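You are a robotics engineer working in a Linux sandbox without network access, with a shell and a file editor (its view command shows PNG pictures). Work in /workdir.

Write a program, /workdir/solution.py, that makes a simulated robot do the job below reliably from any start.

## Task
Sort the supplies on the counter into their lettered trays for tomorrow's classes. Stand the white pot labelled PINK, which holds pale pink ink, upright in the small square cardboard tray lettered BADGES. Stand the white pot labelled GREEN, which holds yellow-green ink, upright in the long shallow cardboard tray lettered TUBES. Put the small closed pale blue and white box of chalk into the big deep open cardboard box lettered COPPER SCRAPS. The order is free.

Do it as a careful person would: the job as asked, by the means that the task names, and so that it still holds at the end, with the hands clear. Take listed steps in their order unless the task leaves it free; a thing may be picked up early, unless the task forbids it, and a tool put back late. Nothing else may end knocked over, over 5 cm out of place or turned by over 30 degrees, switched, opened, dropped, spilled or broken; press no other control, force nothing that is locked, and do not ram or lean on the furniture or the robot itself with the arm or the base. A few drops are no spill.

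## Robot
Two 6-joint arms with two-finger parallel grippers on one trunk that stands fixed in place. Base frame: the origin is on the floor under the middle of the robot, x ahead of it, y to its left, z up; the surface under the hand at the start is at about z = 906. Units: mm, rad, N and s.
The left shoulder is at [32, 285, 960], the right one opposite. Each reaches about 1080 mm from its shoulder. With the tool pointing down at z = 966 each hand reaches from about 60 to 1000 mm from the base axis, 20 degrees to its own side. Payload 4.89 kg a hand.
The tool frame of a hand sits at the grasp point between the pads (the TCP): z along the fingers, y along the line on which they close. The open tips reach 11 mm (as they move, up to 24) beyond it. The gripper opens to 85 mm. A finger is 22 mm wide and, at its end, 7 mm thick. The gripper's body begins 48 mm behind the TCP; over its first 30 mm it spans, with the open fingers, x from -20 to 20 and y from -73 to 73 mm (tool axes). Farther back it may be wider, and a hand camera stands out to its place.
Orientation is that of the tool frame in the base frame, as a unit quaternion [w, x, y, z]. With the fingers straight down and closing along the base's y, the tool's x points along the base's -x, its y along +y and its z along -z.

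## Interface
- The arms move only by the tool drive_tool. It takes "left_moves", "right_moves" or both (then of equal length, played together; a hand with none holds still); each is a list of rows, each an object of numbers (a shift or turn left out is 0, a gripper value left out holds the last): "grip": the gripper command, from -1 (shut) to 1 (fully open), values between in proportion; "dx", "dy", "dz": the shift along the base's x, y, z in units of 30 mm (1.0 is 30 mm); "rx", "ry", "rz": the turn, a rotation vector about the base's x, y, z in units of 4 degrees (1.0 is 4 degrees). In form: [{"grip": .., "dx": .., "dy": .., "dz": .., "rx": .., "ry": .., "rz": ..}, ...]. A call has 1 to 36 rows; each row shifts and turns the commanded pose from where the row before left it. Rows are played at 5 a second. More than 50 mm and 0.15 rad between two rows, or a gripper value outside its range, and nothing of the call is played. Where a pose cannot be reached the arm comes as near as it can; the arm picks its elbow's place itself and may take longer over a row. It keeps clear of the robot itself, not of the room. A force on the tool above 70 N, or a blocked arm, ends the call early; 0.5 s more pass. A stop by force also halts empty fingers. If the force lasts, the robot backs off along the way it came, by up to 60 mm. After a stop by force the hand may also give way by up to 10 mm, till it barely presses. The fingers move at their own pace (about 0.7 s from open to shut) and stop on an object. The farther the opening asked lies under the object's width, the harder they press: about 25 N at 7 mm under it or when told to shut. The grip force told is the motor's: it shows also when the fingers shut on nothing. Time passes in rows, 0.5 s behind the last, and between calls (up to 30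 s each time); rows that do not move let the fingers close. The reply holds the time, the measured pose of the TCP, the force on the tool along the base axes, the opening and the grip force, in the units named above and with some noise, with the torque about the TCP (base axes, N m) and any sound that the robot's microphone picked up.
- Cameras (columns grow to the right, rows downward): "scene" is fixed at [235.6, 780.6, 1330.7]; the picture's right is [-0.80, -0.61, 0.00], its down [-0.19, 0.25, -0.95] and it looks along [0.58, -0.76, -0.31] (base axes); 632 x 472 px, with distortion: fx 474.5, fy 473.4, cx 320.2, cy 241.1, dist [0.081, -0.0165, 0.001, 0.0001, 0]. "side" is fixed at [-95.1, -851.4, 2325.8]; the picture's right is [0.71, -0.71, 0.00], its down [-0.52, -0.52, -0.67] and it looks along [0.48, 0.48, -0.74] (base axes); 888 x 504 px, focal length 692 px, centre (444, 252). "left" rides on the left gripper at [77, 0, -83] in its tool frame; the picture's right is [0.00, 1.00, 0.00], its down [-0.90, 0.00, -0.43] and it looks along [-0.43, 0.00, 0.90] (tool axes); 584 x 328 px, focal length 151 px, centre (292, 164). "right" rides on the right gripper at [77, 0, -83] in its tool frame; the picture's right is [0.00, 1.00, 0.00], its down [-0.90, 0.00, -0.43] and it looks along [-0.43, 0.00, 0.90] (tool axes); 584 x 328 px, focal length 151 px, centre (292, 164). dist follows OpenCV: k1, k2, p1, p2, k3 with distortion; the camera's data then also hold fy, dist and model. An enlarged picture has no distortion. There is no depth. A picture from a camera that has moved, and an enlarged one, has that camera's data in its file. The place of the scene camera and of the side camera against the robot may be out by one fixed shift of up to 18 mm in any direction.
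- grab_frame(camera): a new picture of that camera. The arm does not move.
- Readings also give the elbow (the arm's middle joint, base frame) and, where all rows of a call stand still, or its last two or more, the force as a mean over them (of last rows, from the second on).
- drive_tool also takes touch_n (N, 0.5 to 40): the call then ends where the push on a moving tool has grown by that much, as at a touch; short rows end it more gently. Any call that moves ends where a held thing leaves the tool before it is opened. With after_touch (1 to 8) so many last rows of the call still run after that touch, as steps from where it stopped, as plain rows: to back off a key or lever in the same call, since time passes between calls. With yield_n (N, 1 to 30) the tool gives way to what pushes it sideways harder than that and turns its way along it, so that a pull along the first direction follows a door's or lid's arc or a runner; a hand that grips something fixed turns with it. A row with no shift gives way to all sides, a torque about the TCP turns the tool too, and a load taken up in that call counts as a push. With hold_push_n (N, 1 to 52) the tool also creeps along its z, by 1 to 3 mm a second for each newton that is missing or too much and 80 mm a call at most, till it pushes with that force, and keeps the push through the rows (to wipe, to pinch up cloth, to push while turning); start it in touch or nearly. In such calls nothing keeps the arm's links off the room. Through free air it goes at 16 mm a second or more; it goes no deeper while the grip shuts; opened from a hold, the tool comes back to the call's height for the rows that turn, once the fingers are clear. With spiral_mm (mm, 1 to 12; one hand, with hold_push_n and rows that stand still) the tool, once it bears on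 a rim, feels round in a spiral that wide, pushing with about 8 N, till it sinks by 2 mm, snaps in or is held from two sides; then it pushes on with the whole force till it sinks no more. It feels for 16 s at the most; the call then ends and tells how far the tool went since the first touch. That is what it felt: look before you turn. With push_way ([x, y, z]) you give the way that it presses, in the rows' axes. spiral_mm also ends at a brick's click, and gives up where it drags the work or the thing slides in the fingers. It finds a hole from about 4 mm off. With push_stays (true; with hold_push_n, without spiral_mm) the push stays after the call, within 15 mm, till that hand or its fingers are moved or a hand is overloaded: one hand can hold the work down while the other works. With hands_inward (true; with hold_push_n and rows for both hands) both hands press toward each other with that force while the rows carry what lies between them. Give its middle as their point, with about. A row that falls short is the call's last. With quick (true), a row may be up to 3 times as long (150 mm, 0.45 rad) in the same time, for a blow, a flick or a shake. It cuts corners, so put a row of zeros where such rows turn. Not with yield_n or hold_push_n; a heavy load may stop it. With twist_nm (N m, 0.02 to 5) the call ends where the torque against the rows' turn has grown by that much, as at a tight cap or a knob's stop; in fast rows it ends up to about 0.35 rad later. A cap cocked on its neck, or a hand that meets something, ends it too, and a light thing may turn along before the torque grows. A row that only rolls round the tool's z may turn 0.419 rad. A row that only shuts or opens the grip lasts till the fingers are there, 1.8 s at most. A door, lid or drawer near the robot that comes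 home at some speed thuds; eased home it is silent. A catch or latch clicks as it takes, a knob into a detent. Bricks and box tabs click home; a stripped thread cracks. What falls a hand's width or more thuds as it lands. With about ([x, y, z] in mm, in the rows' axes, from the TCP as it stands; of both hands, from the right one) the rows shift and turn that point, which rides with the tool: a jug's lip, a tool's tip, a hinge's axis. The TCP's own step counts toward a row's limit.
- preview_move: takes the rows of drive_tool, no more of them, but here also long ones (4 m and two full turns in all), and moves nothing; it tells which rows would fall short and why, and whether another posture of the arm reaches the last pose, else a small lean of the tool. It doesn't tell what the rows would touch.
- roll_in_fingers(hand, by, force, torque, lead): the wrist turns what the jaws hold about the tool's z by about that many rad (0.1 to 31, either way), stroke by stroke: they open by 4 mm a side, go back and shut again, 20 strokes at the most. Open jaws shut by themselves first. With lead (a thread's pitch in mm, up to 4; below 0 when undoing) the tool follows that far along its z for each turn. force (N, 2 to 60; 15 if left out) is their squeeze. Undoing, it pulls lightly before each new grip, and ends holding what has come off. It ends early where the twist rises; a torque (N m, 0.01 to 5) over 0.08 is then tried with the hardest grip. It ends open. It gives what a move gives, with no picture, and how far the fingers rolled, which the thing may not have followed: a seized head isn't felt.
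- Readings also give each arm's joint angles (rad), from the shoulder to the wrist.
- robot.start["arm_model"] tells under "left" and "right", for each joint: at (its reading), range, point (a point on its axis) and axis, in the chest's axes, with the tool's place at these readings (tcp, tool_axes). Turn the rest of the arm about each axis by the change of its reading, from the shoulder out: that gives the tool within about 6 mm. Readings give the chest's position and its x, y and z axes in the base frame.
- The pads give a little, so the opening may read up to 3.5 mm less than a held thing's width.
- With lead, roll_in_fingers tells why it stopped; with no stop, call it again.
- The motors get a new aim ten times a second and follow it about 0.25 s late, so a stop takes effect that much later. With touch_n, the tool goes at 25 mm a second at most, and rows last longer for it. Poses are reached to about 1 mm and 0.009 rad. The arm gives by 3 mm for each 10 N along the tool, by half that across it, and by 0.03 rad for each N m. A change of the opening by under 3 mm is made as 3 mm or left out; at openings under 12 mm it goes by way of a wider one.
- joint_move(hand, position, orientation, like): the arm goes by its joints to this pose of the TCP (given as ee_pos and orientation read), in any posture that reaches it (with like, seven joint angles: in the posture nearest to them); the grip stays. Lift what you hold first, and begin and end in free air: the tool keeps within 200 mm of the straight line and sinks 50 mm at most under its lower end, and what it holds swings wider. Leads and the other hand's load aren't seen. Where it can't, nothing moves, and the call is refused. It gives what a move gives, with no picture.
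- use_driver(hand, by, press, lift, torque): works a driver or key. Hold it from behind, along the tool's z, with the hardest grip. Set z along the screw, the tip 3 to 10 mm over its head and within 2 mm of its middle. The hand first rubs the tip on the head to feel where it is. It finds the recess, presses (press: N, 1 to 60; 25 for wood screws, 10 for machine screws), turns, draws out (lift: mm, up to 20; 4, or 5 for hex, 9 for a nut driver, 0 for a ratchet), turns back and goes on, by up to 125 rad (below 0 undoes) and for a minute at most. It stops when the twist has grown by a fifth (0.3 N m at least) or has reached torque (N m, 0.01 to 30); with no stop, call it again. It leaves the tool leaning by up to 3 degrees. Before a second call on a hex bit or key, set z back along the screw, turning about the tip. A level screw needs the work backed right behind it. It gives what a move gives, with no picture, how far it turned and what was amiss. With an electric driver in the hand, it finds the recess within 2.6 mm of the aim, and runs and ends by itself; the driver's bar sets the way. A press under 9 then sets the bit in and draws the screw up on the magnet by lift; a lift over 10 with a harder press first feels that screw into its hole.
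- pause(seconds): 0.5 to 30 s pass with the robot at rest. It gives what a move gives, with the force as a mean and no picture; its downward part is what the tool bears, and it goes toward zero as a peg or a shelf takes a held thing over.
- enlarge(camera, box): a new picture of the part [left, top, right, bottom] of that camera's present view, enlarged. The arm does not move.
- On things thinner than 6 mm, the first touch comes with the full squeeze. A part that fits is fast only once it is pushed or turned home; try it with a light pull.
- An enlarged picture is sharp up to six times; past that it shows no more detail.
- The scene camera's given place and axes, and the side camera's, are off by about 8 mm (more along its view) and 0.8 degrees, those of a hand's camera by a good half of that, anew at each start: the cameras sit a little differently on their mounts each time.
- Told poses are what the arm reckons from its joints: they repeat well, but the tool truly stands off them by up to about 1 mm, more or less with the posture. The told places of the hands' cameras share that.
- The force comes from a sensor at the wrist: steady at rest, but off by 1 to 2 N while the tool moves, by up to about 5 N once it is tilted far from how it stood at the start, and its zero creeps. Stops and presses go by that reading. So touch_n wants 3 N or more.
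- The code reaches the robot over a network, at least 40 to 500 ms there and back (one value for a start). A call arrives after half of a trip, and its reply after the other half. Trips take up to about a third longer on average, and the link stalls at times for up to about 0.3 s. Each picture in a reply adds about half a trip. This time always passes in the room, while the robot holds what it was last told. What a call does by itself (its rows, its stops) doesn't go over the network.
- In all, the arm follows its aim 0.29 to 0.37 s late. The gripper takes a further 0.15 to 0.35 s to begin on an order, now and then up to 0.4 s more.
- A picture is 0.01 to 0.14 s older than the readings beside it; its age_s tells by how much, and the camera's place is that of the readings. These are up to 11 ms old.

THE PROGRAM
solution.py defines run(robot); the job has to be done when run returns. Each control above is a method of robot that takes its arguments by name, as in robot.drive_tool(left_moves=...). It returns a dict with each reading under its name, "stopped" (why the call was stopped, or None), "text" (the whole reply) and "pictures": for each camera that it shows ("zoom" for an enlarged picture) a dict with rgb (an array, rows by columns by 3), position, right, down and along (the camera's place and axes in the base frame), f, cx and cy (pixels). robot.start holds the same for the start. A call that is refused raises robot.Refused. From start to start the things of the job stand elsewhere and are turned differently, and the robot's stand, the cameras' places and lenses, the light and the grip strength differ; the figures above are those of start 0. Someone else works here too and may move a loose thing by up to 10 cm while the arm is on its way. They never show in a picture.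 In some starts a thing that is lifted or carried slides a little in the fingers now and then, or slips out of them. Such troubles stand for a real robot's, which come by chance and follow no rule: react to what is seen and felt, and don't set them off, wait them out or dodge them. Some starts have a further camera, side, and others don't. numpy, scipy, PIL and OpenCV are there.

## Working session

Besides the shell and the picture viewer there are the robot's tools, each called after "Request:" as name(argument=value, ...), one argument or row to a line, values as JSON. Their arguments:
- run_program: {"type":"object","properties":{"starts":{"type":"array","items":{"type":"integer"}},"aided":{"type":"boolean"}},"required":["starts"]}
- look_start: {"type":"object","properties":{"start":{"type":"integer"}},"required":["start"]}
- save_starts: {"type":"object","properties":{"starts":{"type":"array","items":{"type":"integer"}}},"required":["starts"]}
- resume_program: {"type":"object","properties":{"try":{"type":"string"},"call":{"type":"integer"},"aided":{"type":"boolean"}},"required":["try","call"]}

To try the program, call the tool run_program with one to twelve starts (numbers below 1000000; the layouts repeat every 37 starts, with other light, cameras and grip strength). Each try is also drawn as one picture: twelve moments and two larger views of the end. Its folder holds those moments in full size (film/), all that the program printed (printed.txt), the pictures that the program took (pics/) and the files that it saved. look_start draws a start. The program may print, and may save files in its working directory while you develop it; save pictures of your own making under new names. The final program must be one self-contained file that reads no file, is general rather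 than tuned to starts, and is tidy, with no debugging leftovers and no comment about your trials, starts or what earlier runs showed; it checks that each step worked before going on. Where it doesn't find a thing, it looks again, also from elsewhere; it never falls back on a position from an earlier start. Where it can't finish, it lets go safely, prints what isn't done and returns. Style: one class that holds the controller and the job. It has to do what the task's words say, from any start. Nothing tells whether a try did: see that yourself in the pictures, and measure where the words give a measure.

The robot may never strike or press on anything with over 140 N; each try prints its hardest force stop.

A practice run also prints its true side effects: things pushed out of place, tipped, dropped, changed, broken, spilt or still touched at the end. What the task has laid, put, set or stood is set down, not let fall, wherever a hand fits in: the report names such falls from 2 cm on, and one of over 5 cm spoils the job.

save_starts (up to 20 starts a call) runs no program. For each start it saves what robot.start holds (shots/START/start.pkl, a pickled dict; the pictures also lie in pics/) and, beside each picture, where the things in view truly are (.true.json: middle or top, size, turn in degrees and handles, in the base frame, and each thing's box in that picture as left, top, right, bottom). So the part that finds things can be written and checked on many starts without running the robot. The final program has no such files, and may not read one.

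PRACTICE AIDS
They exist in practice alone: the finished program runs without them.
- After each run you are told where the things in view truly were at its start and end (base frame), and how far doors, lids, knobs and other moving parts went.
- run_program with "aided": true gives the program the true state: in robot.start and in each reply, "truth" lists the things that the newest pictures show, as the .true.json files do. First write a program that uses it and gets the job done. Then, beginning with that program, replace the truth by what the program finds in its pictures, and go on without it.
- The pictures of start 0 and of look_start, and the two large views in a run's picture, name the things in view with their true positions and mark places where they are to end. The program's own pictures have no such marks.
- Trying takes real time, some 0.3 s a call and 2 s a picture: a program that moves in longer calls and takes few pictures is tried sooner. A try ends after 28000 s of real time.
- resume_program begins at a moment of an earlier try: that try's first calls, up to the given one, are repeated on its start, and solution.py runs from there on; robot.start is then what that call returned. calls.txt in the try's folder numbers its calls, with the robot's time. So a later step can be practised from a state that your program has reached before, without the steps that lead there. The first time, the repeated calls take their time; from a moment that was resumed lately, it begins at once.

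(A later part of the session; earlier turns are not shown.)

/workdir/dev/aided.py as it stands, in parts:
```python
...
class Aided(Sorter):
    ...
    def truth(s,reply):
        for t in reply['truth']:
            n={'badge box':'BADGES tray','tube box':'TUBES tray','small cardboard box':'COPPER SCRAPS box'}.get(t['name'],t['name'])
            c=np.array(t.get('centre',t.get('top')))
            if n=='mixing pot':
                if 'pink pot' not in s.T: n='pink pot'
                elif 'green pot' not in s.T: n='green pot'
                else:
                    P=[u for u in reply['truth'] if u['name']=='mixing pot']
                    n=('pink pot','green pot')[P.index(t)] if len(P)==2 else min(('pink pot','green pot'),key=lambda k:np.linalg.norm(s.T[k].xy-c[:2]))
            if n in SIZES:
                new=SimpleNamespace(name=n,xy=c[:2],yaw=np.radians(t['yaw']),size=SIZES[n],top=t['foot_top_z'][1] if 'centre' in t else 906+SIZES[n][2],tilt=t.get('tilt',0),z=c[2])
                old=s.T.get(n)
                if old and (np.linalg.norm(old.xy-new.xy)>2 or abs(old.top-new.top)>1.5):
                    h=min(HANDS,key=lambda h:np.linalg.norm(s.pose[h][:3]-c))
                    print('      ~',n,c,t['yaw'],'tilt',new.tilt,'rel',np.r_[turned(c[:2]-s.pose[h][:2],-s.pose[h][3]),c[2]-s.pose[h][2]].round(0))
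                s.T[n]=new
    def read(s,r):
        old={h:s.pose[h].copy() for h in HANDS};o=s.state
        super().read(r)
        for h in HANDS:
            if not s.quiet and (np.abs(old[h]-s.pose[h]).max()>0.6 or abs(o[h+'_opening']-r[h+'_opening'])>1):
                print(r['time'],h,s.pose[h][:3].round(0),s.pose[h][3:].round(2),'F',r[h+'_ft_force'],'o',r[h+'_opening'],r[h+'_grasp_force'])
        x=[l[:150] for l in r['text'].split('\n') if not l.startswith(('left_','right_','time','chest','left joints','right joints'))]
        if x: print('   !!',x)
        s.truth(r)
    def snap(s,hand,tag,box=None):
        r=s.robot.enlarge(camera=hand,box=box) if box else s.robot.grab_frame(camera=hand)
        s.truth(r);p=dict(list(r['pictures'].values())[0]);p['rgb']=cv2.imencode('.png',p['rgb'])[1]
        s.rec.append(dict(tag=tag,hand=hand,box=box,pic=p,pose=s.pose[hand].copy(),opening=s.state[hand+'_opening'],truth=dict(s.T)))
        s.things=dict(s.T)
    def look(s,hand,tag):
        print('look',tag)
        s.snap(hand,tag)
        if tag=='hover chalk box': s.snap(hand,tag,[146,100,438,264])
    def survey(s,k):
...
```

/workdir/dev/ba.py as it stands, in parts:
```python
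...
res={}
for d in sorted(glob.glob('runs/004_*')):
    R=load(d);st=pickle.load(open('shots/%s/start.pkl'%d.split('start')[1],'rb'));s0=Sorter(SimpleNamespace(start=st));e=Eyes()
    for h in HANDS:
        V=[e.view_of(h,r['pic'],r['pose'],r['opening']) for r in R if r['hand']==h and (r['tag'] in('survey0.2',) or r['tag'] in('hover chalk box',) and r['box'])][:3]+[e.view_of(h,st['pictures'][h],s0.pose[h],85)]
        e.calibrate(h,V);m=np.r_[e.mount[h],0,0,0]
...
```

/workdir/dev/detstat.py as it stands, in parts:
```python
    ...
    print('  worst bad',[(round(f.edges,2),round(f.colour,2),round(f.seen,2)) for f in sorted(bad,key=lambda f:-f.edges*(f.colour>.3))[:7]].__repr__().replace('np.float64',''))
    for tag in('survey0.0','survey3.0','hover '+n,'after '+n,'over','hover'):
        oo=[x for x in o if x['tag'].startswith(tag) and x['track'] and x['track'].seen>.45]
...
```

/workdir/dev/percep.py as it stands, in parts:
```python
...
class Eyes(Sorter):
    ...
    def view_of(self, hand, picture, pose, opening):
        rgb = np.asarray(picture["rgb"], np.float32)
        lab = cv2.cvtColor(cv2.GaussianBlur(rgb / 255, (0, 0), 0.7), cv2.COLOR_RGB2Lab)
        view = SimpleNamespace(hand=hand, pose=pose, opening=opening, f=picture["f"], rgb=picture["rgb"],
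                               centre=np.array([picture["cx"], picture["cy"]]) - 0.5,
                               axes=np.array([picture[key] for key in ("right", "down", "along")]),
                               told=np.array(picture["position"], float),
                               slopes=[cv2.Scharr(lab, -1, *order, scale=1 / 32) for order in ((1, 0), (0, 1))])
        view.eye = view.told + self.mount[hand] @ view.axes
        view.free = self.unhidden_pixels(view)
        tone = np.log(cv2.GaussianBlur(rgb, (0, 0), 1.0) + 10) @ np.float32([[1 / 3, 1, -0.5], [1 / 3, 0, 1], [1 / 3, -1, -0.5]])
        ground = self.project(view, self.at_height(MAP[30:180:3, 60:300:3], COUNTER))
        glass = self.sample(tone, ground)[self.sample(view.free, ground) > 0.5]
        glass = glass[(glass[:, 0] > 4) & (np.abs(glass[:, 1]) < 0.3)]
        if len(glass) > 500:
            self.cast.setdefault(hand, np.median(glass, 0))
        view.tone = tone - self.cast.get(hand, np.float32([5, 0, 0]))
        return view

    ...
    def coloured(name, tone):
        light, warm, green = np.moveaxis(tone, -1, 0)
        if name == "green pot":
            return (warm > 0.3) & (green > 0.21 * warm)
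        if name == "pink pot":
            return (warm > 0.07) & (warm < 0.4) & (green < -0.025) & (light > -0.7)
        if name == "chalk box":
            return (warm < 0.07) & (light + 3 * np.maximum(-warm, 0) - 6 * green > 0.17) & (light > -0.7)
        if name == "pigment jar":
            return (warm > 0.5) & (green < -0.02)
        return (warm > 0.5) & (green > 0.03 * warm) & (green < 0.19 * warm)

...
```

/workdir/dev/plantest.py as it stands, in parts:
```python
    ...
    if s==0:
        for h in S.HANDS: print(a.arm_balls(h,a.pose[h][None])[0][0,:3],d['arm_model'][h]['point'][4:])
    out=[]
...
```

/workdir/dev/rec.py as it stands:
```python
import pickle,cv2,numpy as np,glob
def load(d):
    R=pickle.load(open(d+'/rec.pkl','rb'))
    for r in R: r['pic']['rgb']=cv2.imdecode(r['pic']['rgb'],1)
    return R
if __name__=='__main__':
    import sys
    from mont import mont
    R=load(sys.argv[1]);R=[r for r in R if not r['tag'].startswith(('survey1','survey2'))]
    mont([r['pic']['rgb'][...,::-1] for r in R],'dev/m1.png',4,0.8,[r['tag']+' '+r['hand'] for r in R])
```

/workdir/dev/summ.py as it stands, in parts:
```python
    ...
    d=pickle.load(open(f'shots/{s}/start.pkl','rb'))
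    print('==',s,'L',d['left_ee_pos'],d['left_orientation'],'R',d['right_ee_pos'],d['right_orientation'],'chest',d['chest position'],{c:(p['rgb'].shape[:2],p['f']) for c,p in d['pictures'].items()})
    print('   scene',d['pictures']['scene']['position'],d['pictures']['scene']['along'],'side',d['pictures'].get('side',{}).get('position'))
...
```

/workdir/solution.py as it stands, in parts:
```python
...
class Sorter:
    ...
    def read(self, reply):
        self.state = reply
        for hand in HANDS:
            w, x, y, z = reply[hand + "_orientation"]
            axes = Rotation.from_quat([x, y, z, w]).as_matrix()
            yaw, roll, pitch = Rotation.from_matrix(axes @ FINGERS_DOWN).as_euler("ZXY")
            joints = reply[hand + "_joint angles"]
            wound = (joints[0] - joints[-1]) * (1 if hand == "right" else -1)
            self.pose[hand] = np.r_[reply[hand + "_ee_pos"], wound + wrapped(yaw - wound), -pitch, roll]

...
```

```bash
cd /workdir; mkdir -p dev/old; cp dev/core.py dev/percep.py dev/aided.py dev/old/; cat > dev/core.py <<'E'
"""Sorts two pots of ink and a box of chalk into their cardboard trays.

Things are found with the hand cameras, by fitting their known shapes to edges and colours.
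The pots are wider than the jaws and are pinched by the wall; the chalk box is taken across
its width. The tool leans forward in every hold, since the trays are out of reach otherwise.

Lengths are in mm and angles in rad. A pose of the tool is [x, y, z, yaw, pitch, roll]: with
all angles zero the fingers point down, and pitch leans them about the line they close on.
"""
import itertools
from types import SimpleNamespace

import cv2
import numpy as np
from scipy.optimize import minimize
from scipy.spatial.transform import Rotation

PINK, GREEN, CHALK, JAR = "PINK pot", "GREEN pot", "chalk box", "pigment jar"
BADGES, TUBES, SCRAPS = "BADGES tray", "TUBES tray", "COPPER SCRAPS box"
JOB = {PINK: BADGES, GREEN: TUBES, CHALK: SCRAPS}
TRAYS, POTS, ROUND = (BADGES, TUBES, SCRAPS), (PINK, GREEN), (PINK, GREEN, JAR)
SIZES = {GREEN: (94, 94, 80), PINK: (94, 94, 80), CHALK: (120, 80, 75), JAR: (60, 60, 95),
         SCRAPS: (300, 250, 125), TUBES: (300, 180, 50), BADGES: (150, 150, 40)}
CHALK_ON_END = (80, 75, 120)
COLOUR_DEPTH = {PINK: 30, GREEN: 30, JAR: 55}  # how far under its top a thing shows its colour
FLOORS = {BADGES: 4, TUBES: 4, SCRAPS: 9}  # over the counter; scraps of copper lie in the big box
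COUNTER, CARD = 906.0, 4.0
OVERHANGS = ((850, -2000, 1405), (820, 470, 1220))  # near low corners of the hood and its rollers

HANDS = ("left", "right")
UPPER_ARM, FOREARM, WRIST_SIDE, WRIST_LINK, TOOL = 425.0, 392.0, 127.0, 100.0, 242.0
OPEN, POT_OPEN = 85.0, 36.0
FINGERS_DOWN = np.diag([-1.0, 1.0, -1.0])
UP = np.array([0, 0, 1.0, 0, 0, 0])
HOVER = 48.0
BLOCKED = 1000.0  # cost of a pose that collides or is out of reach
PARK = {"left": (480, 480, 1200, 0, 0.3, 0), "right": (480, -480, 1200, 0, 0.3, 0)}
LOOKOUTS = ({"left": (630, 170, 1260, 0, 0.45, 0), "right": (630, -270, 1260, 0, 0.45, 0)},
            {"left": (830, 330, 1190, -0.3, 0.5, 0), "right": (760, -90, 1230, -0.2, 0.4, 0)},
            {"left": (600, 0, 1200, 0, 0.3, 0), "right": (620, -450, 1200, 0.3, 0.3, 0)})
COUNTER_ZOOM, FINGER_ZOOM = [146, 60, 438, 224], [170, 150, 414, 287]

MAP_STEP = 3.0
MAP = np.moveaxis(np.mgrid[550:1270:MAP_STEP, -690:570:MAP_STEP], 0, -1)


def unit(vectors):
    return vectors / np.linalg.norm(vectors, axis=-1, keepdims=True)


def turned(xy, angle):
    c, s = np.cos(angle), np.sin(angle)
    return np.stack([c * xy[..., 0] - s * xy[..., 1], s * xy[..., 0] + c * xy[..., 1]], -1)


def wrapped(angle, period=2 * np.pi):
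    return (angle + period / 2) % period - period / 2


def at_height(xy, z):
    return np.concatenate([xy, np.broadcast_to(z, xy.shape[:-1])[..., None]], -1)


def changed(record, **fields):
    return SimpleNamespace(**{**vars(record), **fields})


def tool_axes(poses):
    angles = np.asarray(poses, float)[..., [3, 5, 4]] * [1, 1, -1]
    return Rotation.from_euler("ZXY", angles).as_matrix() @ FINGERS_DOWN


def tip_reach(opening):
    """How far the fingertips stand beyond the TCP."""
    return np.interp(opening, [0, 20, 40, 60, 85], [24, 24, 22.5, 19, 11])


def outside(thing, xy):
    """Distance of points from a thing's footprint, negative inside it."""
    local = turned(xy - thing.xy, -thing.yaw)
    if thing.name in ROUND:
        return np.linalg.norm(local, axis=-1) - thing.size[0] / 2
    beyond = np.abs(local) - np.divide(thing.size[:2], 2)
    return np.linalg.norm(np.maximum(beyond, 0), axis=-1) + np.minimum(beyond.max(-1), 0)


def outline(thing, spacing):
    """Points round a thing's footprint and their outward normals, in its own axes."""
    if thing.name in ROUND:
        angles = np.linspace(0, 2 * np.pi, int(np.pi * thing.size[0] / spacing), endpoint=False)
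        normals = np.column_stack([np.cos(angles), np.sin(angles)])
        return normals * thing.size[0] / 2, normals
    points, normals = [], []
    for side in range(4):
        depth, width = thing.size[side % 2], thing.size[1 - side % 2]
        count = int(width / spacing)
        along = ((np.arange(count) + 0.5) / count - 0.5) * width
        points.append(turned(np.column_stack([np.full(count, depth / 2), along]), side * np.pi / 2))
        normals.append(turned(np.tile([1.0, 0.0], (count, 1)), side * np.pi / 2))
    return np.vstack(points), np.vstack(normals)


def project(view, points):
    local = (points - view.eye) @ view.axes.T
    return view.centre + view.f * local[..., :2] / np.maximum(local[..., 2:], 1)


def sample(image, pixels):
    grid = np.clip(pixels, -9, 9999).astype(np.float32).reshape(len(pixels), -1, 2)
    return cv2.remap(image, grid, None, cv2.INTER_LINEAR).reshape(pixels.shape[:-1] + image.shape[2:])


def slope(view, pixels, directions):
    """Change of the Lab colour per pixel along the directions."""
    return sum(sample(image, pixels) * directions[..., k:k + 1] for k, image in enumerate(view.slopes))


def edge_normals(view, points, tangents):
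    return turned(unit(project(view, points + tangents) - project(view, points) + 1e-9), np.pi / 2)


def coloured(name, tone):
    """Whether tones, taken against that of the glass slab, fit the named thing."""
    light, warm, green = np.moveaxis(tone, -1, 0)
    if name == GREEN:
        return (warm > 0.3) & (green > 0.21 * warm)
    if name == PINK:
        return (warm > 0.06) & (warm < 0.5) & (green < -0.015) & (light > -0.8)
    if name == CHALK:
        return (warm < 0.08) & (light + 3 * np.maximum(-warm, 0) - 6 * green > 0.15) & (light > -0.7)
    if name == JAR:
        return (warm > 0.5) & (green < -0.02)
    return (warm > 0.45) & (green > 0.02 * warm) & (green < 0.19 * warm)


class Sorter:
    def __init__(self, robot):
        self.robot = robot
        self.state = None
        self.pose = {}
        self.things = {}
        self.glass_tone = {}
        self.mount = {hand: np.zeros(4) for hand in HANDS}
        self.base = {hand: np.add(robot.start["arm_model"][hand]["point"][0], robot.start["chest position"])
                     for hand in HANDS}
        self.tries = dict.fromkeys(JOB, 0)
        self.read(robot.start)

    # Motion

    def read(self, reply):
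        """Takes over the readings; yaw is unwrapped to follow the winding of the wrist."""
        self.state = reply
        for hand in HANDS:
            w, x, y, z = reply[hand + "_orientation"]
            axes = Rotation.from_quat([x, y, z, w]).as_matrix()
            yaw, roll, pitch = Rotation.from_matrix(axes @ FINGERS_DOWN).as_euler("ZXY")
            joints = reply[hand + "_joint angles"]
            wound = (joints[0] - joints[-1]) * (1 if hand == "right" else -1)
            self.pose[hand] = np.r_[reply[hand + "_ee_pos"], wound + wrapped(yaw - wound), -pitch, roll]

    def move(self, paths, step=40.0, turn=0.13, **options):
        """Leads each given hand along its poses, easing in and out; tells whether all arrived."""
        tracks = {}
        for hand, path in paths.items():
            path = np.vstack([self.pose[hand], path])
            legs = np.diff(path, axis=0)
            rows = np.maximum(np.linalg.norm(legs[:, :3], axis=1) / step, np.abs(legs[:, 3:]).sum(1) / turn)
            tracks[hand] = path, np.r_[0, np.cumsum(rows + 1e-6)]
        count = int(np.ceil(max(marks[-1] for _, marks in tracks.values()))) + 2
        pace = np.minimum(np.minimum(np.arange(count), np.arange(count)[::-1]) + 1, 3)
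        progress = np.r_[0, np.cumsum(pace)] / pace.sum()
        moves = {}
        for hand, (path, marks) in tracks.items():
            poses = np.column_stack([np.interp(progress * marks[-1], marks, column) for column in path.T])
            axes = tool_axes(poses)
            turns = Rotation.from_matrix(axes[1:] @ axes[:-1].transpose(0, 2, 1)).as_rotvec(degrees=True)
            moves[hand + "_moves"] = [dict(zip(("dx", "dy", "dz", "rx", "ry", "rz"), row.tolist()))
                                      for row in np.c_[np.diff(poses[:, :3], axis=0) / 30, turns / 4]]
        for first in range(0, count, 36):
            batch = {key: rows[first:first + 36] for key, rows in moves.items()}
            self.read(self.robot.drive_tool(**batch, **options))
            if self.state["stopped"]:
                return False
        return all(np.linalg.norm(self.pose[hand][:3] - path[-1, :3]) < 6 for hand, (path, _) in tracks.items())

    def travel(self, goals):
        """Takes empty hands to their goals over the things on the counter."""
        paths = {}
        for hand, goal in goals.items():
            start, goal, opening = self.pose[hand], np.array(goal, float), self.state[hand + "_opening"]
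            way = np.linalg.norm((goal - start) * [1, 1, 1, 100, 100, 100])
            if way > 3:
                home = unit((self.base[hand] - (start + goal)[:3] / 2)[:2])
                routes = [self.route(start, goal, opening, np.r_[pull * home, min(way / 4, 50)])
                          for pull in (0, 80, 160, 240)]
                costs = [self.pose_cost(hand, route[2:-2], opening).max() + k / 2 for k, route in enumerate(routes)]
                paths[hand] = np.vstack([routes[np.argmin(costs)], goal])
        return not paths or self.move(paths)

    def rise(self, hand, height):
        return self.move({hand: self.pose[hand] + height * UP}, step=20)

    def grip(self, hand, opening):
        """Drives the jaws to an opening and gives the one they came to."""
        self.read(self.robot.drive_tool(**{hand + "_moves": [{"grip": 2 * opening / OPEN - 1}, {}, {}]}))
        return self.state[hand + "_opening"]

    # Pictures

    def look(self, hand, box=None):
        """A new view from a hand's camera, enlarged to the box if one is given."""
        reply = self.robot.enlarge(camera=hand, box=box) if box else self.robot.grab_frame(camera=hand)
        picture = reply["pictures"]["zoom" if box else hand]
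        rgb = np.asarray(picture["rgb"], np.float32)
        lab = cv2.cvtColor(cv2.GaussianBlur(rgb / 255, (0, 0), 0.7), cv2.COLOR_RGB2Lab)
        view = SimpleNamespace(pose=self.pose[hand], f=picture["f"], eye=np.array(picture["position"]),
                               centre=np.array([picture["cx"], picture["cy"]]) - 0.5,
                               axes=np.array([picture[key] for key in ("right", "down", "along")]),
                               slopes=[cv2.Scharr(lab, -1, *order, scale=1 / 32) for order in ((1, 0), (0, 1))])
        view = self.remounted(view, self.mount[hand])
        view.free = self.free_pixels(view, self.state[hand + "_opening"])
        grain = ((view.slopes[0] + 1j * view.slopes[1]) ** 2).sum(-1)
        grain *= view.free / (np.abs(grain) + 2)
        view.grain = cv2.GaussianBlur(np.dstack([grain.real, grain.imag]), (0, 0), 1.0)
        red, green, blue = np.moveaxis(np.log(cv2.GaussianBlur(rgb, (0, 0), 1.0) + 10), -1, 0)
        view.tone = np.dstack([(red + green + blue) / 3, red - blue, green - (red + blue) / 2])
        view.tone -= self.glass_tone.get(hand, 0)
        return view

    @staticmethod
    def remounted(view, mount):
        """The view with its camera shifted along its own axes and rolled about its line of sight."""
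        return changed(view, eye=view.eye + mount[:3] @ view.axes,
                       axes=Rotation.from_rotvec([0, 0, mount[3]]).as_matrix() @ view.axes)

    @staticmethod
    def free_pixels(view, opening):
        """Mask of the pixels that the gripper doesn't hide."""
        tip, half = tip_reach(opening), opening / 2
        finger = [(half, tip), (half + 8, tip), (half + 15, tip - 15), (half + 15, tip - 40), (half, tip - 40)]
        links = [(half, tip - 38), (half + 20, tip - 36), (48 + half * 0.7, -40 - half / 8), (78, -85), (3, -85)]
        palm = [(0, -46), (20, -46), (40, -85), (0, -85)]
        free = np.ones(view.slopes[0].shape[:2], np.float32)
        for part, side in itertools.product((finger, links, palm), (-1, 1)):
            corners = np.array([(x * (11 if z > tip - 35 else 18), y * side, z) for y, z in part for x in (-1, 1)])
            pixels = project(view, view.pose[:3] + corners @ tool_axes(view.pose).T)
            cv2.fillConvexPoly(free, cv2.convexHull(pixels.round().astype(np.int32)), 0)
        return cv2.erode(free, np.ones((7, 7)), borderType=cv2.BORDER_CONSTANT, borderValue=0)

    def mount_error(self, views):
        """How the camera truly sits, from the outlines of the dark open fingers in its views."""
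        edges = []
        for side in (-1, 1):
            edges += [(-11, side * OPEN / 2, z, 0, 0, -side) for z in np.linspace(-24, 5, 14)]
            edges += [(x, side * OPEN / 2, 10.5, -side, 0, 0) for x in np.linspace(-6, 6, 8)]
            edges += [(10.5, side * (OPEN / 2 + y), 8.7, 0, -1, 0) for y in np.linspace(1, 6, 8)]
        edges = np.array(edges)

        def contrast(mount, shifts=np.zeros((1, 3))):
            total = 0
            for view in views:
                view, axes = self.remounted(view, mount), tool_axes(view.pose)
                points = view.pose[:3] + edges[:, :3] @ axes.T
                normals = edge_normals(view, points, edges[:, 3:] @ axes.T)
                rise = slope(view, project(view, points - (shifts @ view.axes)[:, None]), normals)[..., 0]
                total += (rise / (np.abs(rise) + 10)).mean(1)
            return total

        shifts = np.mgrid[-14:14:0.8, -14:14:0.8, -20:20:1.6].reshape(3, -1).T
        rough = np.r_[shifts[contrast(np.zeros(4), shifts).argmax()], 0]
        simplex = rough + np.vstack([np.zeros(4), np.diag([0.5, 0.5, 1, 0.005])])
        return minimize(lambda mount: -contrast(mount)[0], rough, method="Nelder-Mead",
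                        options={"initial_simplex": simplex}).x

    def calibrate(self):
        """Learns each hand camera's mount, against two backgrounds, and its colour cast."""
        views = {hand: [] for hand in HANDS}
        for pitch in (0.05, 0.8):
            self.travel({hand: np.r_[LOOKOUTS[0][hand][:4], pitch, 0] for hand in HANDS})
            for hand in HANDS:
                views[hand].append(self.look(hand, FINGER_ZOOM))
        self.travel(LOOKOUTS[0])
        for hand in HANDS:
            self.mount[hand] = self.mount_error(views[hand])
            view = self.look(hand)
            tones = sample(view.tone, project(view, at_height(MAP[30:180:3, 60:300:3], COUNTER)))
            self.glass_tone[hand] = np.median(tones[(tones[..., 0] > 3.8) & (tones[..., 1] < 0.4)], axis=0)

    # Finding things

    def resting_top(self, thing):
        """Height of a thing's top when it stands on whatever lies under it."""
        floors = [FLOORS[tray.name] for tray in self.things.values()
                  if tray.name in TRAYS and thing.name in JOB and outside(tray, thing.xy) < 0]
        return COUNTER + max(floors, default=0) + thing.size[2]

    @staticmethod
    def guesses(view, shape):
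        """Likely places of a shape: its outline and colour are slid over a plan view at its height."""
        top = COUNTER + shape.size[2]
        pixels = project(view, at_height(MAP, top))
        grain = sample(view.grain, pixels) @ [1, 1j]
        facing = turned(np.array([1.0, 0.0]), np.angle(grain) / 2)
        angle = 2 * np.arctan2(*[(np.gradient(pixels, axis=axis) * facing).sum(-1) for axis in (1, 0)])
        layers = [cv2.GaussianBlur(np.float32(np.abs(grain) * wave(angle)), (0, 0), 0.8) for wave in (np.cos, np.sin)]
        layers.append(sample(coloured(shape.name, view.tone) * view.free,
                             project(view, at_height(MAP, top - COLOUR_DEPTH.get(shape.name, 0)))))
        points, normals = outline(shape, MAP_STEP)
        middle = int(np.hypot(*shape.size[:2]) / 2 / MAP_STEP) + 2
        square = shape.size[0] == shape.size[1]
        yaws = [0.0] if shape.name in ROUND else np.radians(np.arange(0, 90 if square else 180, 5))
        scores = []
        for yaw in yaws:
            cells = (turned(points, yaw) / MAP_STEP + middle).round().astype(np.int32)
            angle = 2 * (np.arctan2(normals[:, 1], normals[:, 0]) + yaw)
            kernels = np.zeros((3, 2 * middle + 1, 2 * middle + 1), np.float32)
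            kernels[:2, cells[:, 0], cells[:, 1]] = np.cos(angle), np.sin(angle)
            cv2.fillConvexPoly(kernels[2], cv2.convexHull(cells[:, ::-1].copy()), 1)
            even, odd, colour = (cv2.filter2D(layer, -1, kernel, borderType=cv2.BORDER_CONSTANT)
                                 for layer, kernel in zip(layers, kernels))
            scores.append((even + odd) * (0.1 + colour / kernels[2].sum()))
        score, best_yaw = np.max(scores, 0), np.argmax(scores, 0)
        for _ in range(4):
            cell = np.unravel_index(score.argmax(), score.shape)
            yield changed(shape, xy=MAP[cell], yaw=yaws[best_yaw[cell]], top=top)
            score[np.linalg.norm(MAP - MAP[cell], axis=-1) < 20] = -1

    @staticmethod
    def model_edges(view, thing):
        """Points on the edges that a thing turns to the camera, their tangents, and which bound its image."""
        height, girth = float(thing.size[2]), sum(thing.size[:2])
        rim, normals = outline(thing, girth / 32)
        eye = turned(view.eye[:2] - thing.xy, -thing.yaw)
        upper, lower = (0.86, 1) if thing.name == JAR else (1, 0.87) if thing.name in POTS else (1, 1)
        overhang = (1 - lower) * thing.size[0] / 2 * (view.eye[2] - thing.top + height) / height
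        front = ((eye - rim * lower) * normals).sum(1) > overhang + 10
        level = at_height(turned(normals, np.pi / 2), 0.0)
        points = [at_height(rim * upper, 0.0), at_height(rim[front][::2] * lower, -height)]
        tangents = [level, level[front][::2]]
        if front.any():
            corners = rim if thing.name in ROUND else np.array([(-1, -1), (-1, 1), (1, -1), (1, 1)]) * rim.max(0)
            bearing = np.angle(((corners - eye) @ [1, 1j]) / (-eye @ [1, 1j]))
            for corner in corners[[bearing.argmin(), bearing.argmax()]]:
                side = np.linspace(np.r_[corner, 0], np.r_[corner * lower, -height], 3 + int(24 * height / girth))
                points.append(side[1:-1])
                tangents.append(unit(np.diff(side, axis=0))[1:])
        points = np.vstack(points)
        return points, np.vstack(tangents), np.r_[~front, np.ones(len(points) - len(rim), bool)]

    def in_sight(self, view, points, name):
        """Which points of the named thing are hidden neither by the gripper nor by other things."""
        seen = sample(view.free, project(view, points)) > 0.5
        rays = view.eye - points
        for thing in self.things.values():
            if thing.name != name:
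                share = np.clip((thing.top - points[:, 2]) / np.maximum(rays[:, 2], 1), 0, 1)
                depth = outside(thing, np.linspace(points, points + share[:, None] * rays, 12)[..., :2])
                seen &= (depth.min(0) > 0) | (depth.max(0) < 0)
        return seen

    def fit(self, view, guess):
        """Draws a guess onto the nearest edges of a view and rates it; None if too little is in sight."""
        def placed(state, points):
            return np.c_[turned(points[:, :2], state[3]), points[:, 2]] + state[:3]

        points, tangents, bounding = self.model_edges(view, guess)
        state = first = np.r_[guess.xy, guess.top, guess.yaw]
        seen = self.in_sight(view, placed(state, points), guess.name)
        if seen.mean() < 0.25 or not bounding[seen].any():
            return None
        points, tangents, bounding = points[seen], tangents[seen], bounding[seen]
        scale = view.f / np.maximum((placed(state, points) - view.eye) @ view.axes[2], 1)
        stiffness = np.array([0.02, 0.02, 3.0, 1e9 if guess.name in ROUND else 100.0])
        steps = np.linspace(-1, 1, 41)
        for reach in (9, 6, 4, 3, 2, 2):
            pixels = project(view, placed(state, points))
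            normals = edge_normals(view, placed(state, points), placed(state * [0, 0, 0, 1], tangents))
            width = reach * scale + 1.2
            probes = pixels[:, None] + np.outer(width, steps)[..., None] * normals[:, None]
            across, along = (np.linalg.norm(slope(view, probes, way[:, None]), axis=-1)
                             for way in (normals, turned(normals, np.pi / 2)))
            peaks = (across >= np.roll(across, 1, 1)) & (across >= np.roll(across, -1, 1)) & (np.abs(steps) < 1)
            sharp = np.maximum(across - 1.5 * along, 0) * peaks
            pick = np.argmax(np.sqrt(sharp) * (1 - 0.5 * steps ** 2), 1)
            power = sharp[np.arange(len(pick)), pick] ** 2
            weight = power / (power + 0.64) / (1 + (2 * steps[pick]) ** 4)
            rates = np.column_stack([((project(view, placed(state + nudge, points)) - pixels) * normals).sum(1)
                                     for nudge in np.eye(4) * 1e-3]) / 1e-3
            pull = rates.T @ (weight * steps[pick] * width) + stiffness * (first - state)
            state = state + np.linalg.solve(rates.T @ (rates * weight[:, None]) + np.diag(stiffness), pull)
        match = weight.mean()
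        if guess.name in TRAYS:
            outward = normals * (np.sign(((pixels - project(view, state[:3])) * normals).sum(1)) * (width + 1))[:, None]
            inner, outer = (coloured(guess.name, sample(view.tone, pixels + way * outward)) for way in (-1, 1))
            match *= min(1, 0.3 + (inner & ~outer)[bounding].mean())
        return changed(guess, xy=state[:2], top=state[2], yaw=state[3], match=match, seen=seen.mean(),
                       detail=seen.mean() * match ** 4 / np.linalg.norm(state[:3] - view.eye) ** 4 * view.f)

    def colour_hits(self, view, thing):
        """For spots in sight where a thing should show its colour, whether it does."""
        rim, depth = turned(outline(thing, 10)[0], thing.yaw), COLOUR_DEPTH.get(thing.name, 0)
        points = at_height(thing.xy + np.vstack([rim * k for k in (0.3, 0.55, 0.7, 0.85)]), thing.top - depth)
        rays = view.eye - points
        mouth = points + rays * depth / np.maximum(rays[:, 2:], 1)
        seen = self.in_sight(view, mouth, thing.name)
        if thing.name in POTS:
            seen &= outside(thing, mouth[:, :2]) < -4
        for item in self.things.values():
            if thing.name in TRAYS and item.name in JOB:
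                seen &= outside(item, points[:, :2]) > 0
        return coloured(thing.name, sample(view.tone, project(view, points)))[seen]

    def confirm(self, views, guess, expected=False):
        """Fits a guess in all views; gives the mean of the fits with a score from 0 to 1."""
        fits = [(view, fit) for view in views if (fit := self.fit(view, guess))]
        if not fits:
            return changed(guess, score=0.0, seen=0.0)
        hits = np.concatenate([self.colour_hits(view, fit) for view, fit in fits])
        colour = (hits.sum() + 5 * expected) / (len(hits) + 5)
        seen = sum(fit.seen for _, fit in fits)
        match = sum(fit.seen * fit.match for _, fit in fits) / (seen + (0 if expected else 0.12))
        state = np.average([np.r_[fit.xy, fit.top, fit.yaw] for _, fit in fits], 0,
                           [fit.detail + 1e-30 for _, fit in fits])
        return changed(guess, xy=state[:2], top=state[2], yaw=state[3], seen=seen, score=match * min(1, colour / 0.4))

    def find(self, views, name, within=np.inf):
        """The best place for the named thing in the views, no farther than that from where it was."""
        known = self.things.get(name)
        sizes = [SIZES[name]] + [CHALK_ON_END] * (name == CHALK and self.tries[CHALK] > 0)
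        guesses = [known] if known else []
        for view, size in itertools.product(views, sizes):
            for guess in self.guesses(view, SimpleNamespace(name=name, size=size)):
                if not known or np.linalg.norm(guess.xy - known.xy) < within:
                    guesses.append(guess)
        found = [self.confirm(views, changed(guess, top=self.resting_top(guess)), guess is known) for guess in guesses]
        best = max(found, key=lambda thing: thing.score)
        return changed(best, top=self.resting_top(best))

    def survey(self, first):
        """Looks over the counter with both hands, from one place after another till all is found."""
        missing = list(SIZES)
        for k in range(len(LOOKOUTS)):
            self.travel(LOOKOUTS[(first + k) % len(LOOKOUTS)])
            views = [self.look(hand, box) for hand in HANDS for box in (None, COUNTER_ZOOM)]
            for name in list(missing):
                thing = self.find(views, name)
                if thing.score > (0.38 if name == JAR else 0.55):
                    self.things[name] = thing
                    missing.remove(name)
            if not missing:
                return
        for name in missing:
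            if name in JOB:
                self.things.pop(name, None)

    def watch(self, view, names):
        """Brings the places of things up to date from one close view; gives those it saw well."""
        found = []
        for name in names:
            if name in self.things:
                thing = self.find([view], name, within=140)
                if thing.score > (0.5 if name == JAR else 0.62) and thing.seen > 0.4:
                    self.things[name] = thing
                    found.append(name)
        return found

    # Planning

    def arm_balls(self, hand, poses):
        """Balls round wrist and forearm, the reach to spare and the wrist's winding, for each pose."""
        axes, base = tool_axes(poses), self.base[hand]
        inward = WRIST_SIDE if hand == "right" else -WRIST_SIDE
        wrist = poses[:, :3] - TOOL * axes[:, :, 2]
        out = (wrist - base)[:, :2] @ [1, 1j]
        heading = np.angle(out) - np.arcsin(np.clip(inward / np.abs(out), -1, 1))
        across = at_height(turned(np.array([0.0, 1.0]), heading), 0.0)
        link = unit(np.cross(axes[:, :, 2], across))
        bend = wrist - WRIST_LINK * link
        cuff = bend - inward * across
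        span, chord = np.linalg.norm(cuff - base, axis=1, keepdims=True), unit(cuff - base)
        along = (span ** 2 + UPPER_ARM ** 2 - FOREARM ** 2) / (2 * span)
        elbow = base + along * chord + np.sqrt(np.maximum(UPPER_ARM ** 2 - along ** 2, 0)) * np.cross(chord, across)
        roll = np.arctan2(-(axes[:, :, 1] * link).sum(1), -(axes[:, :, 0] * link).sum(1))
        wound = poses[:, 3] - heading
        centres = [wrist - 15 * axes[:, :, 2], bend, *np.linspace(cuff, elbow, 8)[:6]]
        return (np.stack(centres, 1), np.repeat([55.0, 42.0], [3, 5]),
                UPPER_ARM + FOREARM - span[:, 0], np.abs(wound + wrapped(roll - wound)))

    @staticmethod
    def hand_balls(poses, opening):
        """Balls round the gripper, its camera and its fingers, for each pose."""
        tip, half = tip_reach(opening), opening / 2
        balls = [(0, 0, z, 40) for z in (-88, -120, -160, -200)] + [(83, 0, -96, 24), (55, 0, -110, 14)]
        for x, y in itertools.product((-1, 1), repeat=2):
            balls += [(6 * x, (half + 3) * y, tip - 5, 6), (5 * x, (half + 6) * y, tip - 18, 8),
                      (5 * x, (half + 7) * y, tip - 32, 8), (6 * x, (half + 19) * y, tip - 52, 12),
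                      (6 * x, (34 + 2 * half / 3) * y, tip / 2 - 71, 12), (6 * x, (48 + half / 3) * y, -90, 13)]
        balls = np.array(balls, float)
        return poses[:, None, :3] + balls[:, :3] @ tool_axes(poses).transpose(0, 2, 1), balls[:, 3]

    def pose_cost(self, hand, poses, opening, handled=None):
        """Grows as a pose nears the room, a thing other than the handled one or the arm's limits."""
        arm, arm_radii, spare, wound = self.arm_balls(hand, poses)
        tool, tool_radii = self.hand_balls(poses, opening)
        centres, radii = np.concatenate([arm, tool], 1), np.r_[arm_radii, tool_radii]
        gaps = [centres[..., 2] - COUNTER]
        gaps += [np.linalg.norm(np.maximum(corner - centres, 0), axis=-1) for corner in OVERHANGS]
        for thing in self.things.values():
            if thing.name != handled:
                beside = outside(thing, centres[..., :2])
                if thing.name in TRAYS:
                    beside = np.maximum(beside, -beside - CARD)
                gaps.append(np.hypot(np.maximum(beside, 0), np.maximum(centres[..., 2] - thing.top, 0)))
        gap = (np.min(gaps, 0) - radii).min(1)
        strains = np.maximum([(30 - gap) / 7, (30 - spare) / 12, (wound - 2.75) / 0.08], 0)
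        return (strains ** 2).sum(0) + BLOCKED * ((gap < 0) | (spare < 3) | (wound > 2.95))

    def route(self, start, goal, opening, bulge, load=None):
        """Poses from over start to over goal, bowed by bulge and raised to clear all that lies between."""
        share = np.linspace(0, 1, 50)
        poses = start + np.outer(share, goal - start)
        poses[:, :3] += np.outer(np.sin(np.pi * share), bulge)
        centres, radii = self.hand_balls(poses, opening)
        if load:
            foot = load.xy + turned(outline(load, 15)[0], load.yaw) - start[:2]
            foot = poses[:, None, :3] + at_height(turned(foot, poses[:, 3:4] - start[3]), load.top - load.size[2] - start[2])
            centres, radii = np.concatenate([centres, foot], 1), np.r_[radii, np.zeros(foot.shape[1])]
        ground = np.full(centres.shape[:2], COUNTER)
        for thing in self.things.values():
            if not (load and thing.name == load.name):
                ground = np.maximum(ground, thing.top * (outside(thing, centres[..., :2]) < radii + 25))
        lift = np.maximum(ground + 22 + radii - centres[..., 2], 0).max(1)
        way = np.r_[0, np.cumsum(np.linalg.norm(np.diff(poses * [1, 1, 0, 100, 100, 0], axis=0), axis=1))]
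        poses[:, 2] += (lift - 1.5 * np.abs(way[:, None] - way)).max(1)
        return poses

    @staticmethod
    def holds(item):
        """Ways to hold an item: the TCP's offset from the middle of its foot, and the tool's lean."""
        if item.name in POTS:
            for pitch, side in itertools.product(np.radians([-20, -28, -36, -44]), (-1, 1)):
                offset = [13 * np.tan(pitch) - 24 * np.sin(pitch), -44 * side,
                          item.size[2] - 26 + 24 * np.cos(pitch) - 11 * np.sin(pitch)]
                yield SimpleNamespace(offset=np.array(offset), lean=(pitch, 0.06 * side), opening=POT_OPEN,
                                      cost=3 * pitch ** 2)
        else:
            for pitch, shift in itertools.product(np.radians([-36, -28, -18, 18, 28, 36]), (0, -14, 14, -28, 28)):
                offset = [3 * np.sin(pitch) + shift, 0, item.size[2] - 13]
                yield SimpleNamespace(offset=np.array(offset), lean=(pitch, 0), opening=OPEN,
                                      cost=3 * pitch ** 2 + 2 * (pitch > 0) + (shift / 9) ** 2)

    @staticmethod
    def hold_poses(hold, xy, floor, yaws):
        """Poses of the tool that has, in that hold, an item standing at xy on the floor."""
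        places = at_height(xy + turned(hold.offset[:2], yaws), floor + hold.offset[2])
        return np.column_stack([places, yaws, np.tile(hold.lean, (len(yaws), 1))])

    def placings(self, hand, item, hold):
        """Poses that stand the held item in its tray, and their costs."""
        tray = self.things[JOB[item.name]]
        room = np.divide(tray.size[:2], 2) - CARD - item.size[1] / 2 - 12
        yaws = np.arange(-4, 4, 0.15)
        yaws = yaws[np.cos(yaws) * np.sign(hold.lean[0]) > 0.4]
        grid = np.array(list(itertools.product(np.linspace(-1, 1, 7), np.linspace(-1, 1, 5), yaws)))
        spots, yaws = tray.xy + turned(grid[:, :2] * room, tray.yaw), grid[:, 2]
        margin = -outside(tray, spots[:, None] + turned(outline(item, 15)[0], yaws[:, None])).max(1) - CARD
        poses = self.hold_poses(hold, spots, COUNTER + FLOORS[tray.name], yaws)
        costs = (np.maximum(40 - margin, 0) / 10) ** 2 + (5 if item.name == CHALK else 0.3) * (grid[:, :2] ** 2).sum(1)
        poses, costs = poses[margin > 8], costs[margin > 8]
        for lift in (0, tray.size[2] + 20):
            costs += self.pose_cost(hand, poses + lift * UP, hold.opening, item.name)
        return poses, costs

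    def carry_route(self, plan, start, goal, load):
        """The cost and the poses of the best way for a load: low, and round things rather than over them."""
        options = []
        for bend in (0, -0.2, 0.2, -0.4, 0.4):
            bulge = np.r_[bend * turned(goal[:2] - start[:2], np.pi / 2), 0]
            path = self.route(start, goal, plan.hold.opening, bulge, load)
            strain = self.pose_cost(plan.hand, path, plan.hold.opening, load.name).max()
            options.append((strain + (path[:, 2].mean() - goal[2]) / 8 + 2 * abs(bend), path))
        return min(options, key=lambda option: option[0])

    def plan(self, item, hands=HANDS):
        """The best hand, hold, grasp and placing for an item, or None if there is none."""
        yaws = np.arange(-4, 4, 0.1) if item.name in POTS else wrapped(item.yaw, np.pi) + np.pi * np.arange(-1, 2)
        starts = []
        for hand, hold in itertools.product(hands, self.holds(item)):
            poses = self.hold_poses(hold, item.xy, item.top - item.size[2], yaws)
            costs = sum(self.pose_cost(hand, poses + lift * UP, hold.opening, item.name) for lift in (0, HOVER))
            costs += hold.cost + 0.1 * np.abs(yaws - self.pose[hand][3]) + 1 - np.sign(hold.lean[0]) * np.cos(yaws)
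            if costs.min() < BLOCKED:
                starts.append((hand, hold, poses, costs))
        plans, cheapest = [], BLOCKED
        for hand, hold, poses, costs in sorted(starts, key=lambda start: start[3].min()):
            if costs.min() < cheapest:
                places, place_costs = self.placings(hand, item, hold)
                total = costs[:, None] + place_costs + 0.5 * (yaws[:, None] - places[:, 3]) ** 2
                i, j = np.unravel_index(total.argmin(), total.shape)
                plan = SimpleNamespace(item=item, hand=hand, hold=hold, grasp=poses[i], place=places[j])
                plan.cost = total[i, j] + self.carry_route(plan, plan.grasp, plan.place, item)[0]
                if plan.cost < BLOCKED:
                    plans.append(plan)
                    cheapest = min(cheapest, total[i, j])
        return min(plans, key=lambda plan: plan.cost, default=None)

    # The job

    def line_up(self, plan):
        """Hovers over the item, following it, till a new view finds it where the last did."""
        hand, name = plan.hand, plan.item.name
        self.grip(hand, plan.hold.opening)
        for _ in range(6):
            if not self.travel({hand: plan.grasp + HOVER * UP}) or name not in self.watch(self.look(hand), SIZES):
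                return None
            item = self.things[name]
            shift, turn = np.linalg.norm(item.xy - plan.item.xy), wrapped(item.yaw - plan.item.yaw, np.pi)
            grasp = self.hold_poses(plan.hold, item.xy, item.top - item.size[2], plan.grasp[3:4] + turn)
            if shift > 12 or abs(turn) > 0.1 or self.pose_cost(hand, grasp, plan.hold.opening, name)[0] >= BLOCKED:
                plan = self.plan(item, (hand,))
                if not plan:
                    return None
            else:
                plan = changed(plan, item=item, grasp=grasp[0])
                if shift < 3 and abs(turn) < 0.03:
                    return plan
        return None

    def load_seen(self, plan, view):
        """The item as the view shows it between the fingers, or None if it isn't there."""
        pose, offset = self.pose[plan.hand], plan.hold.offset
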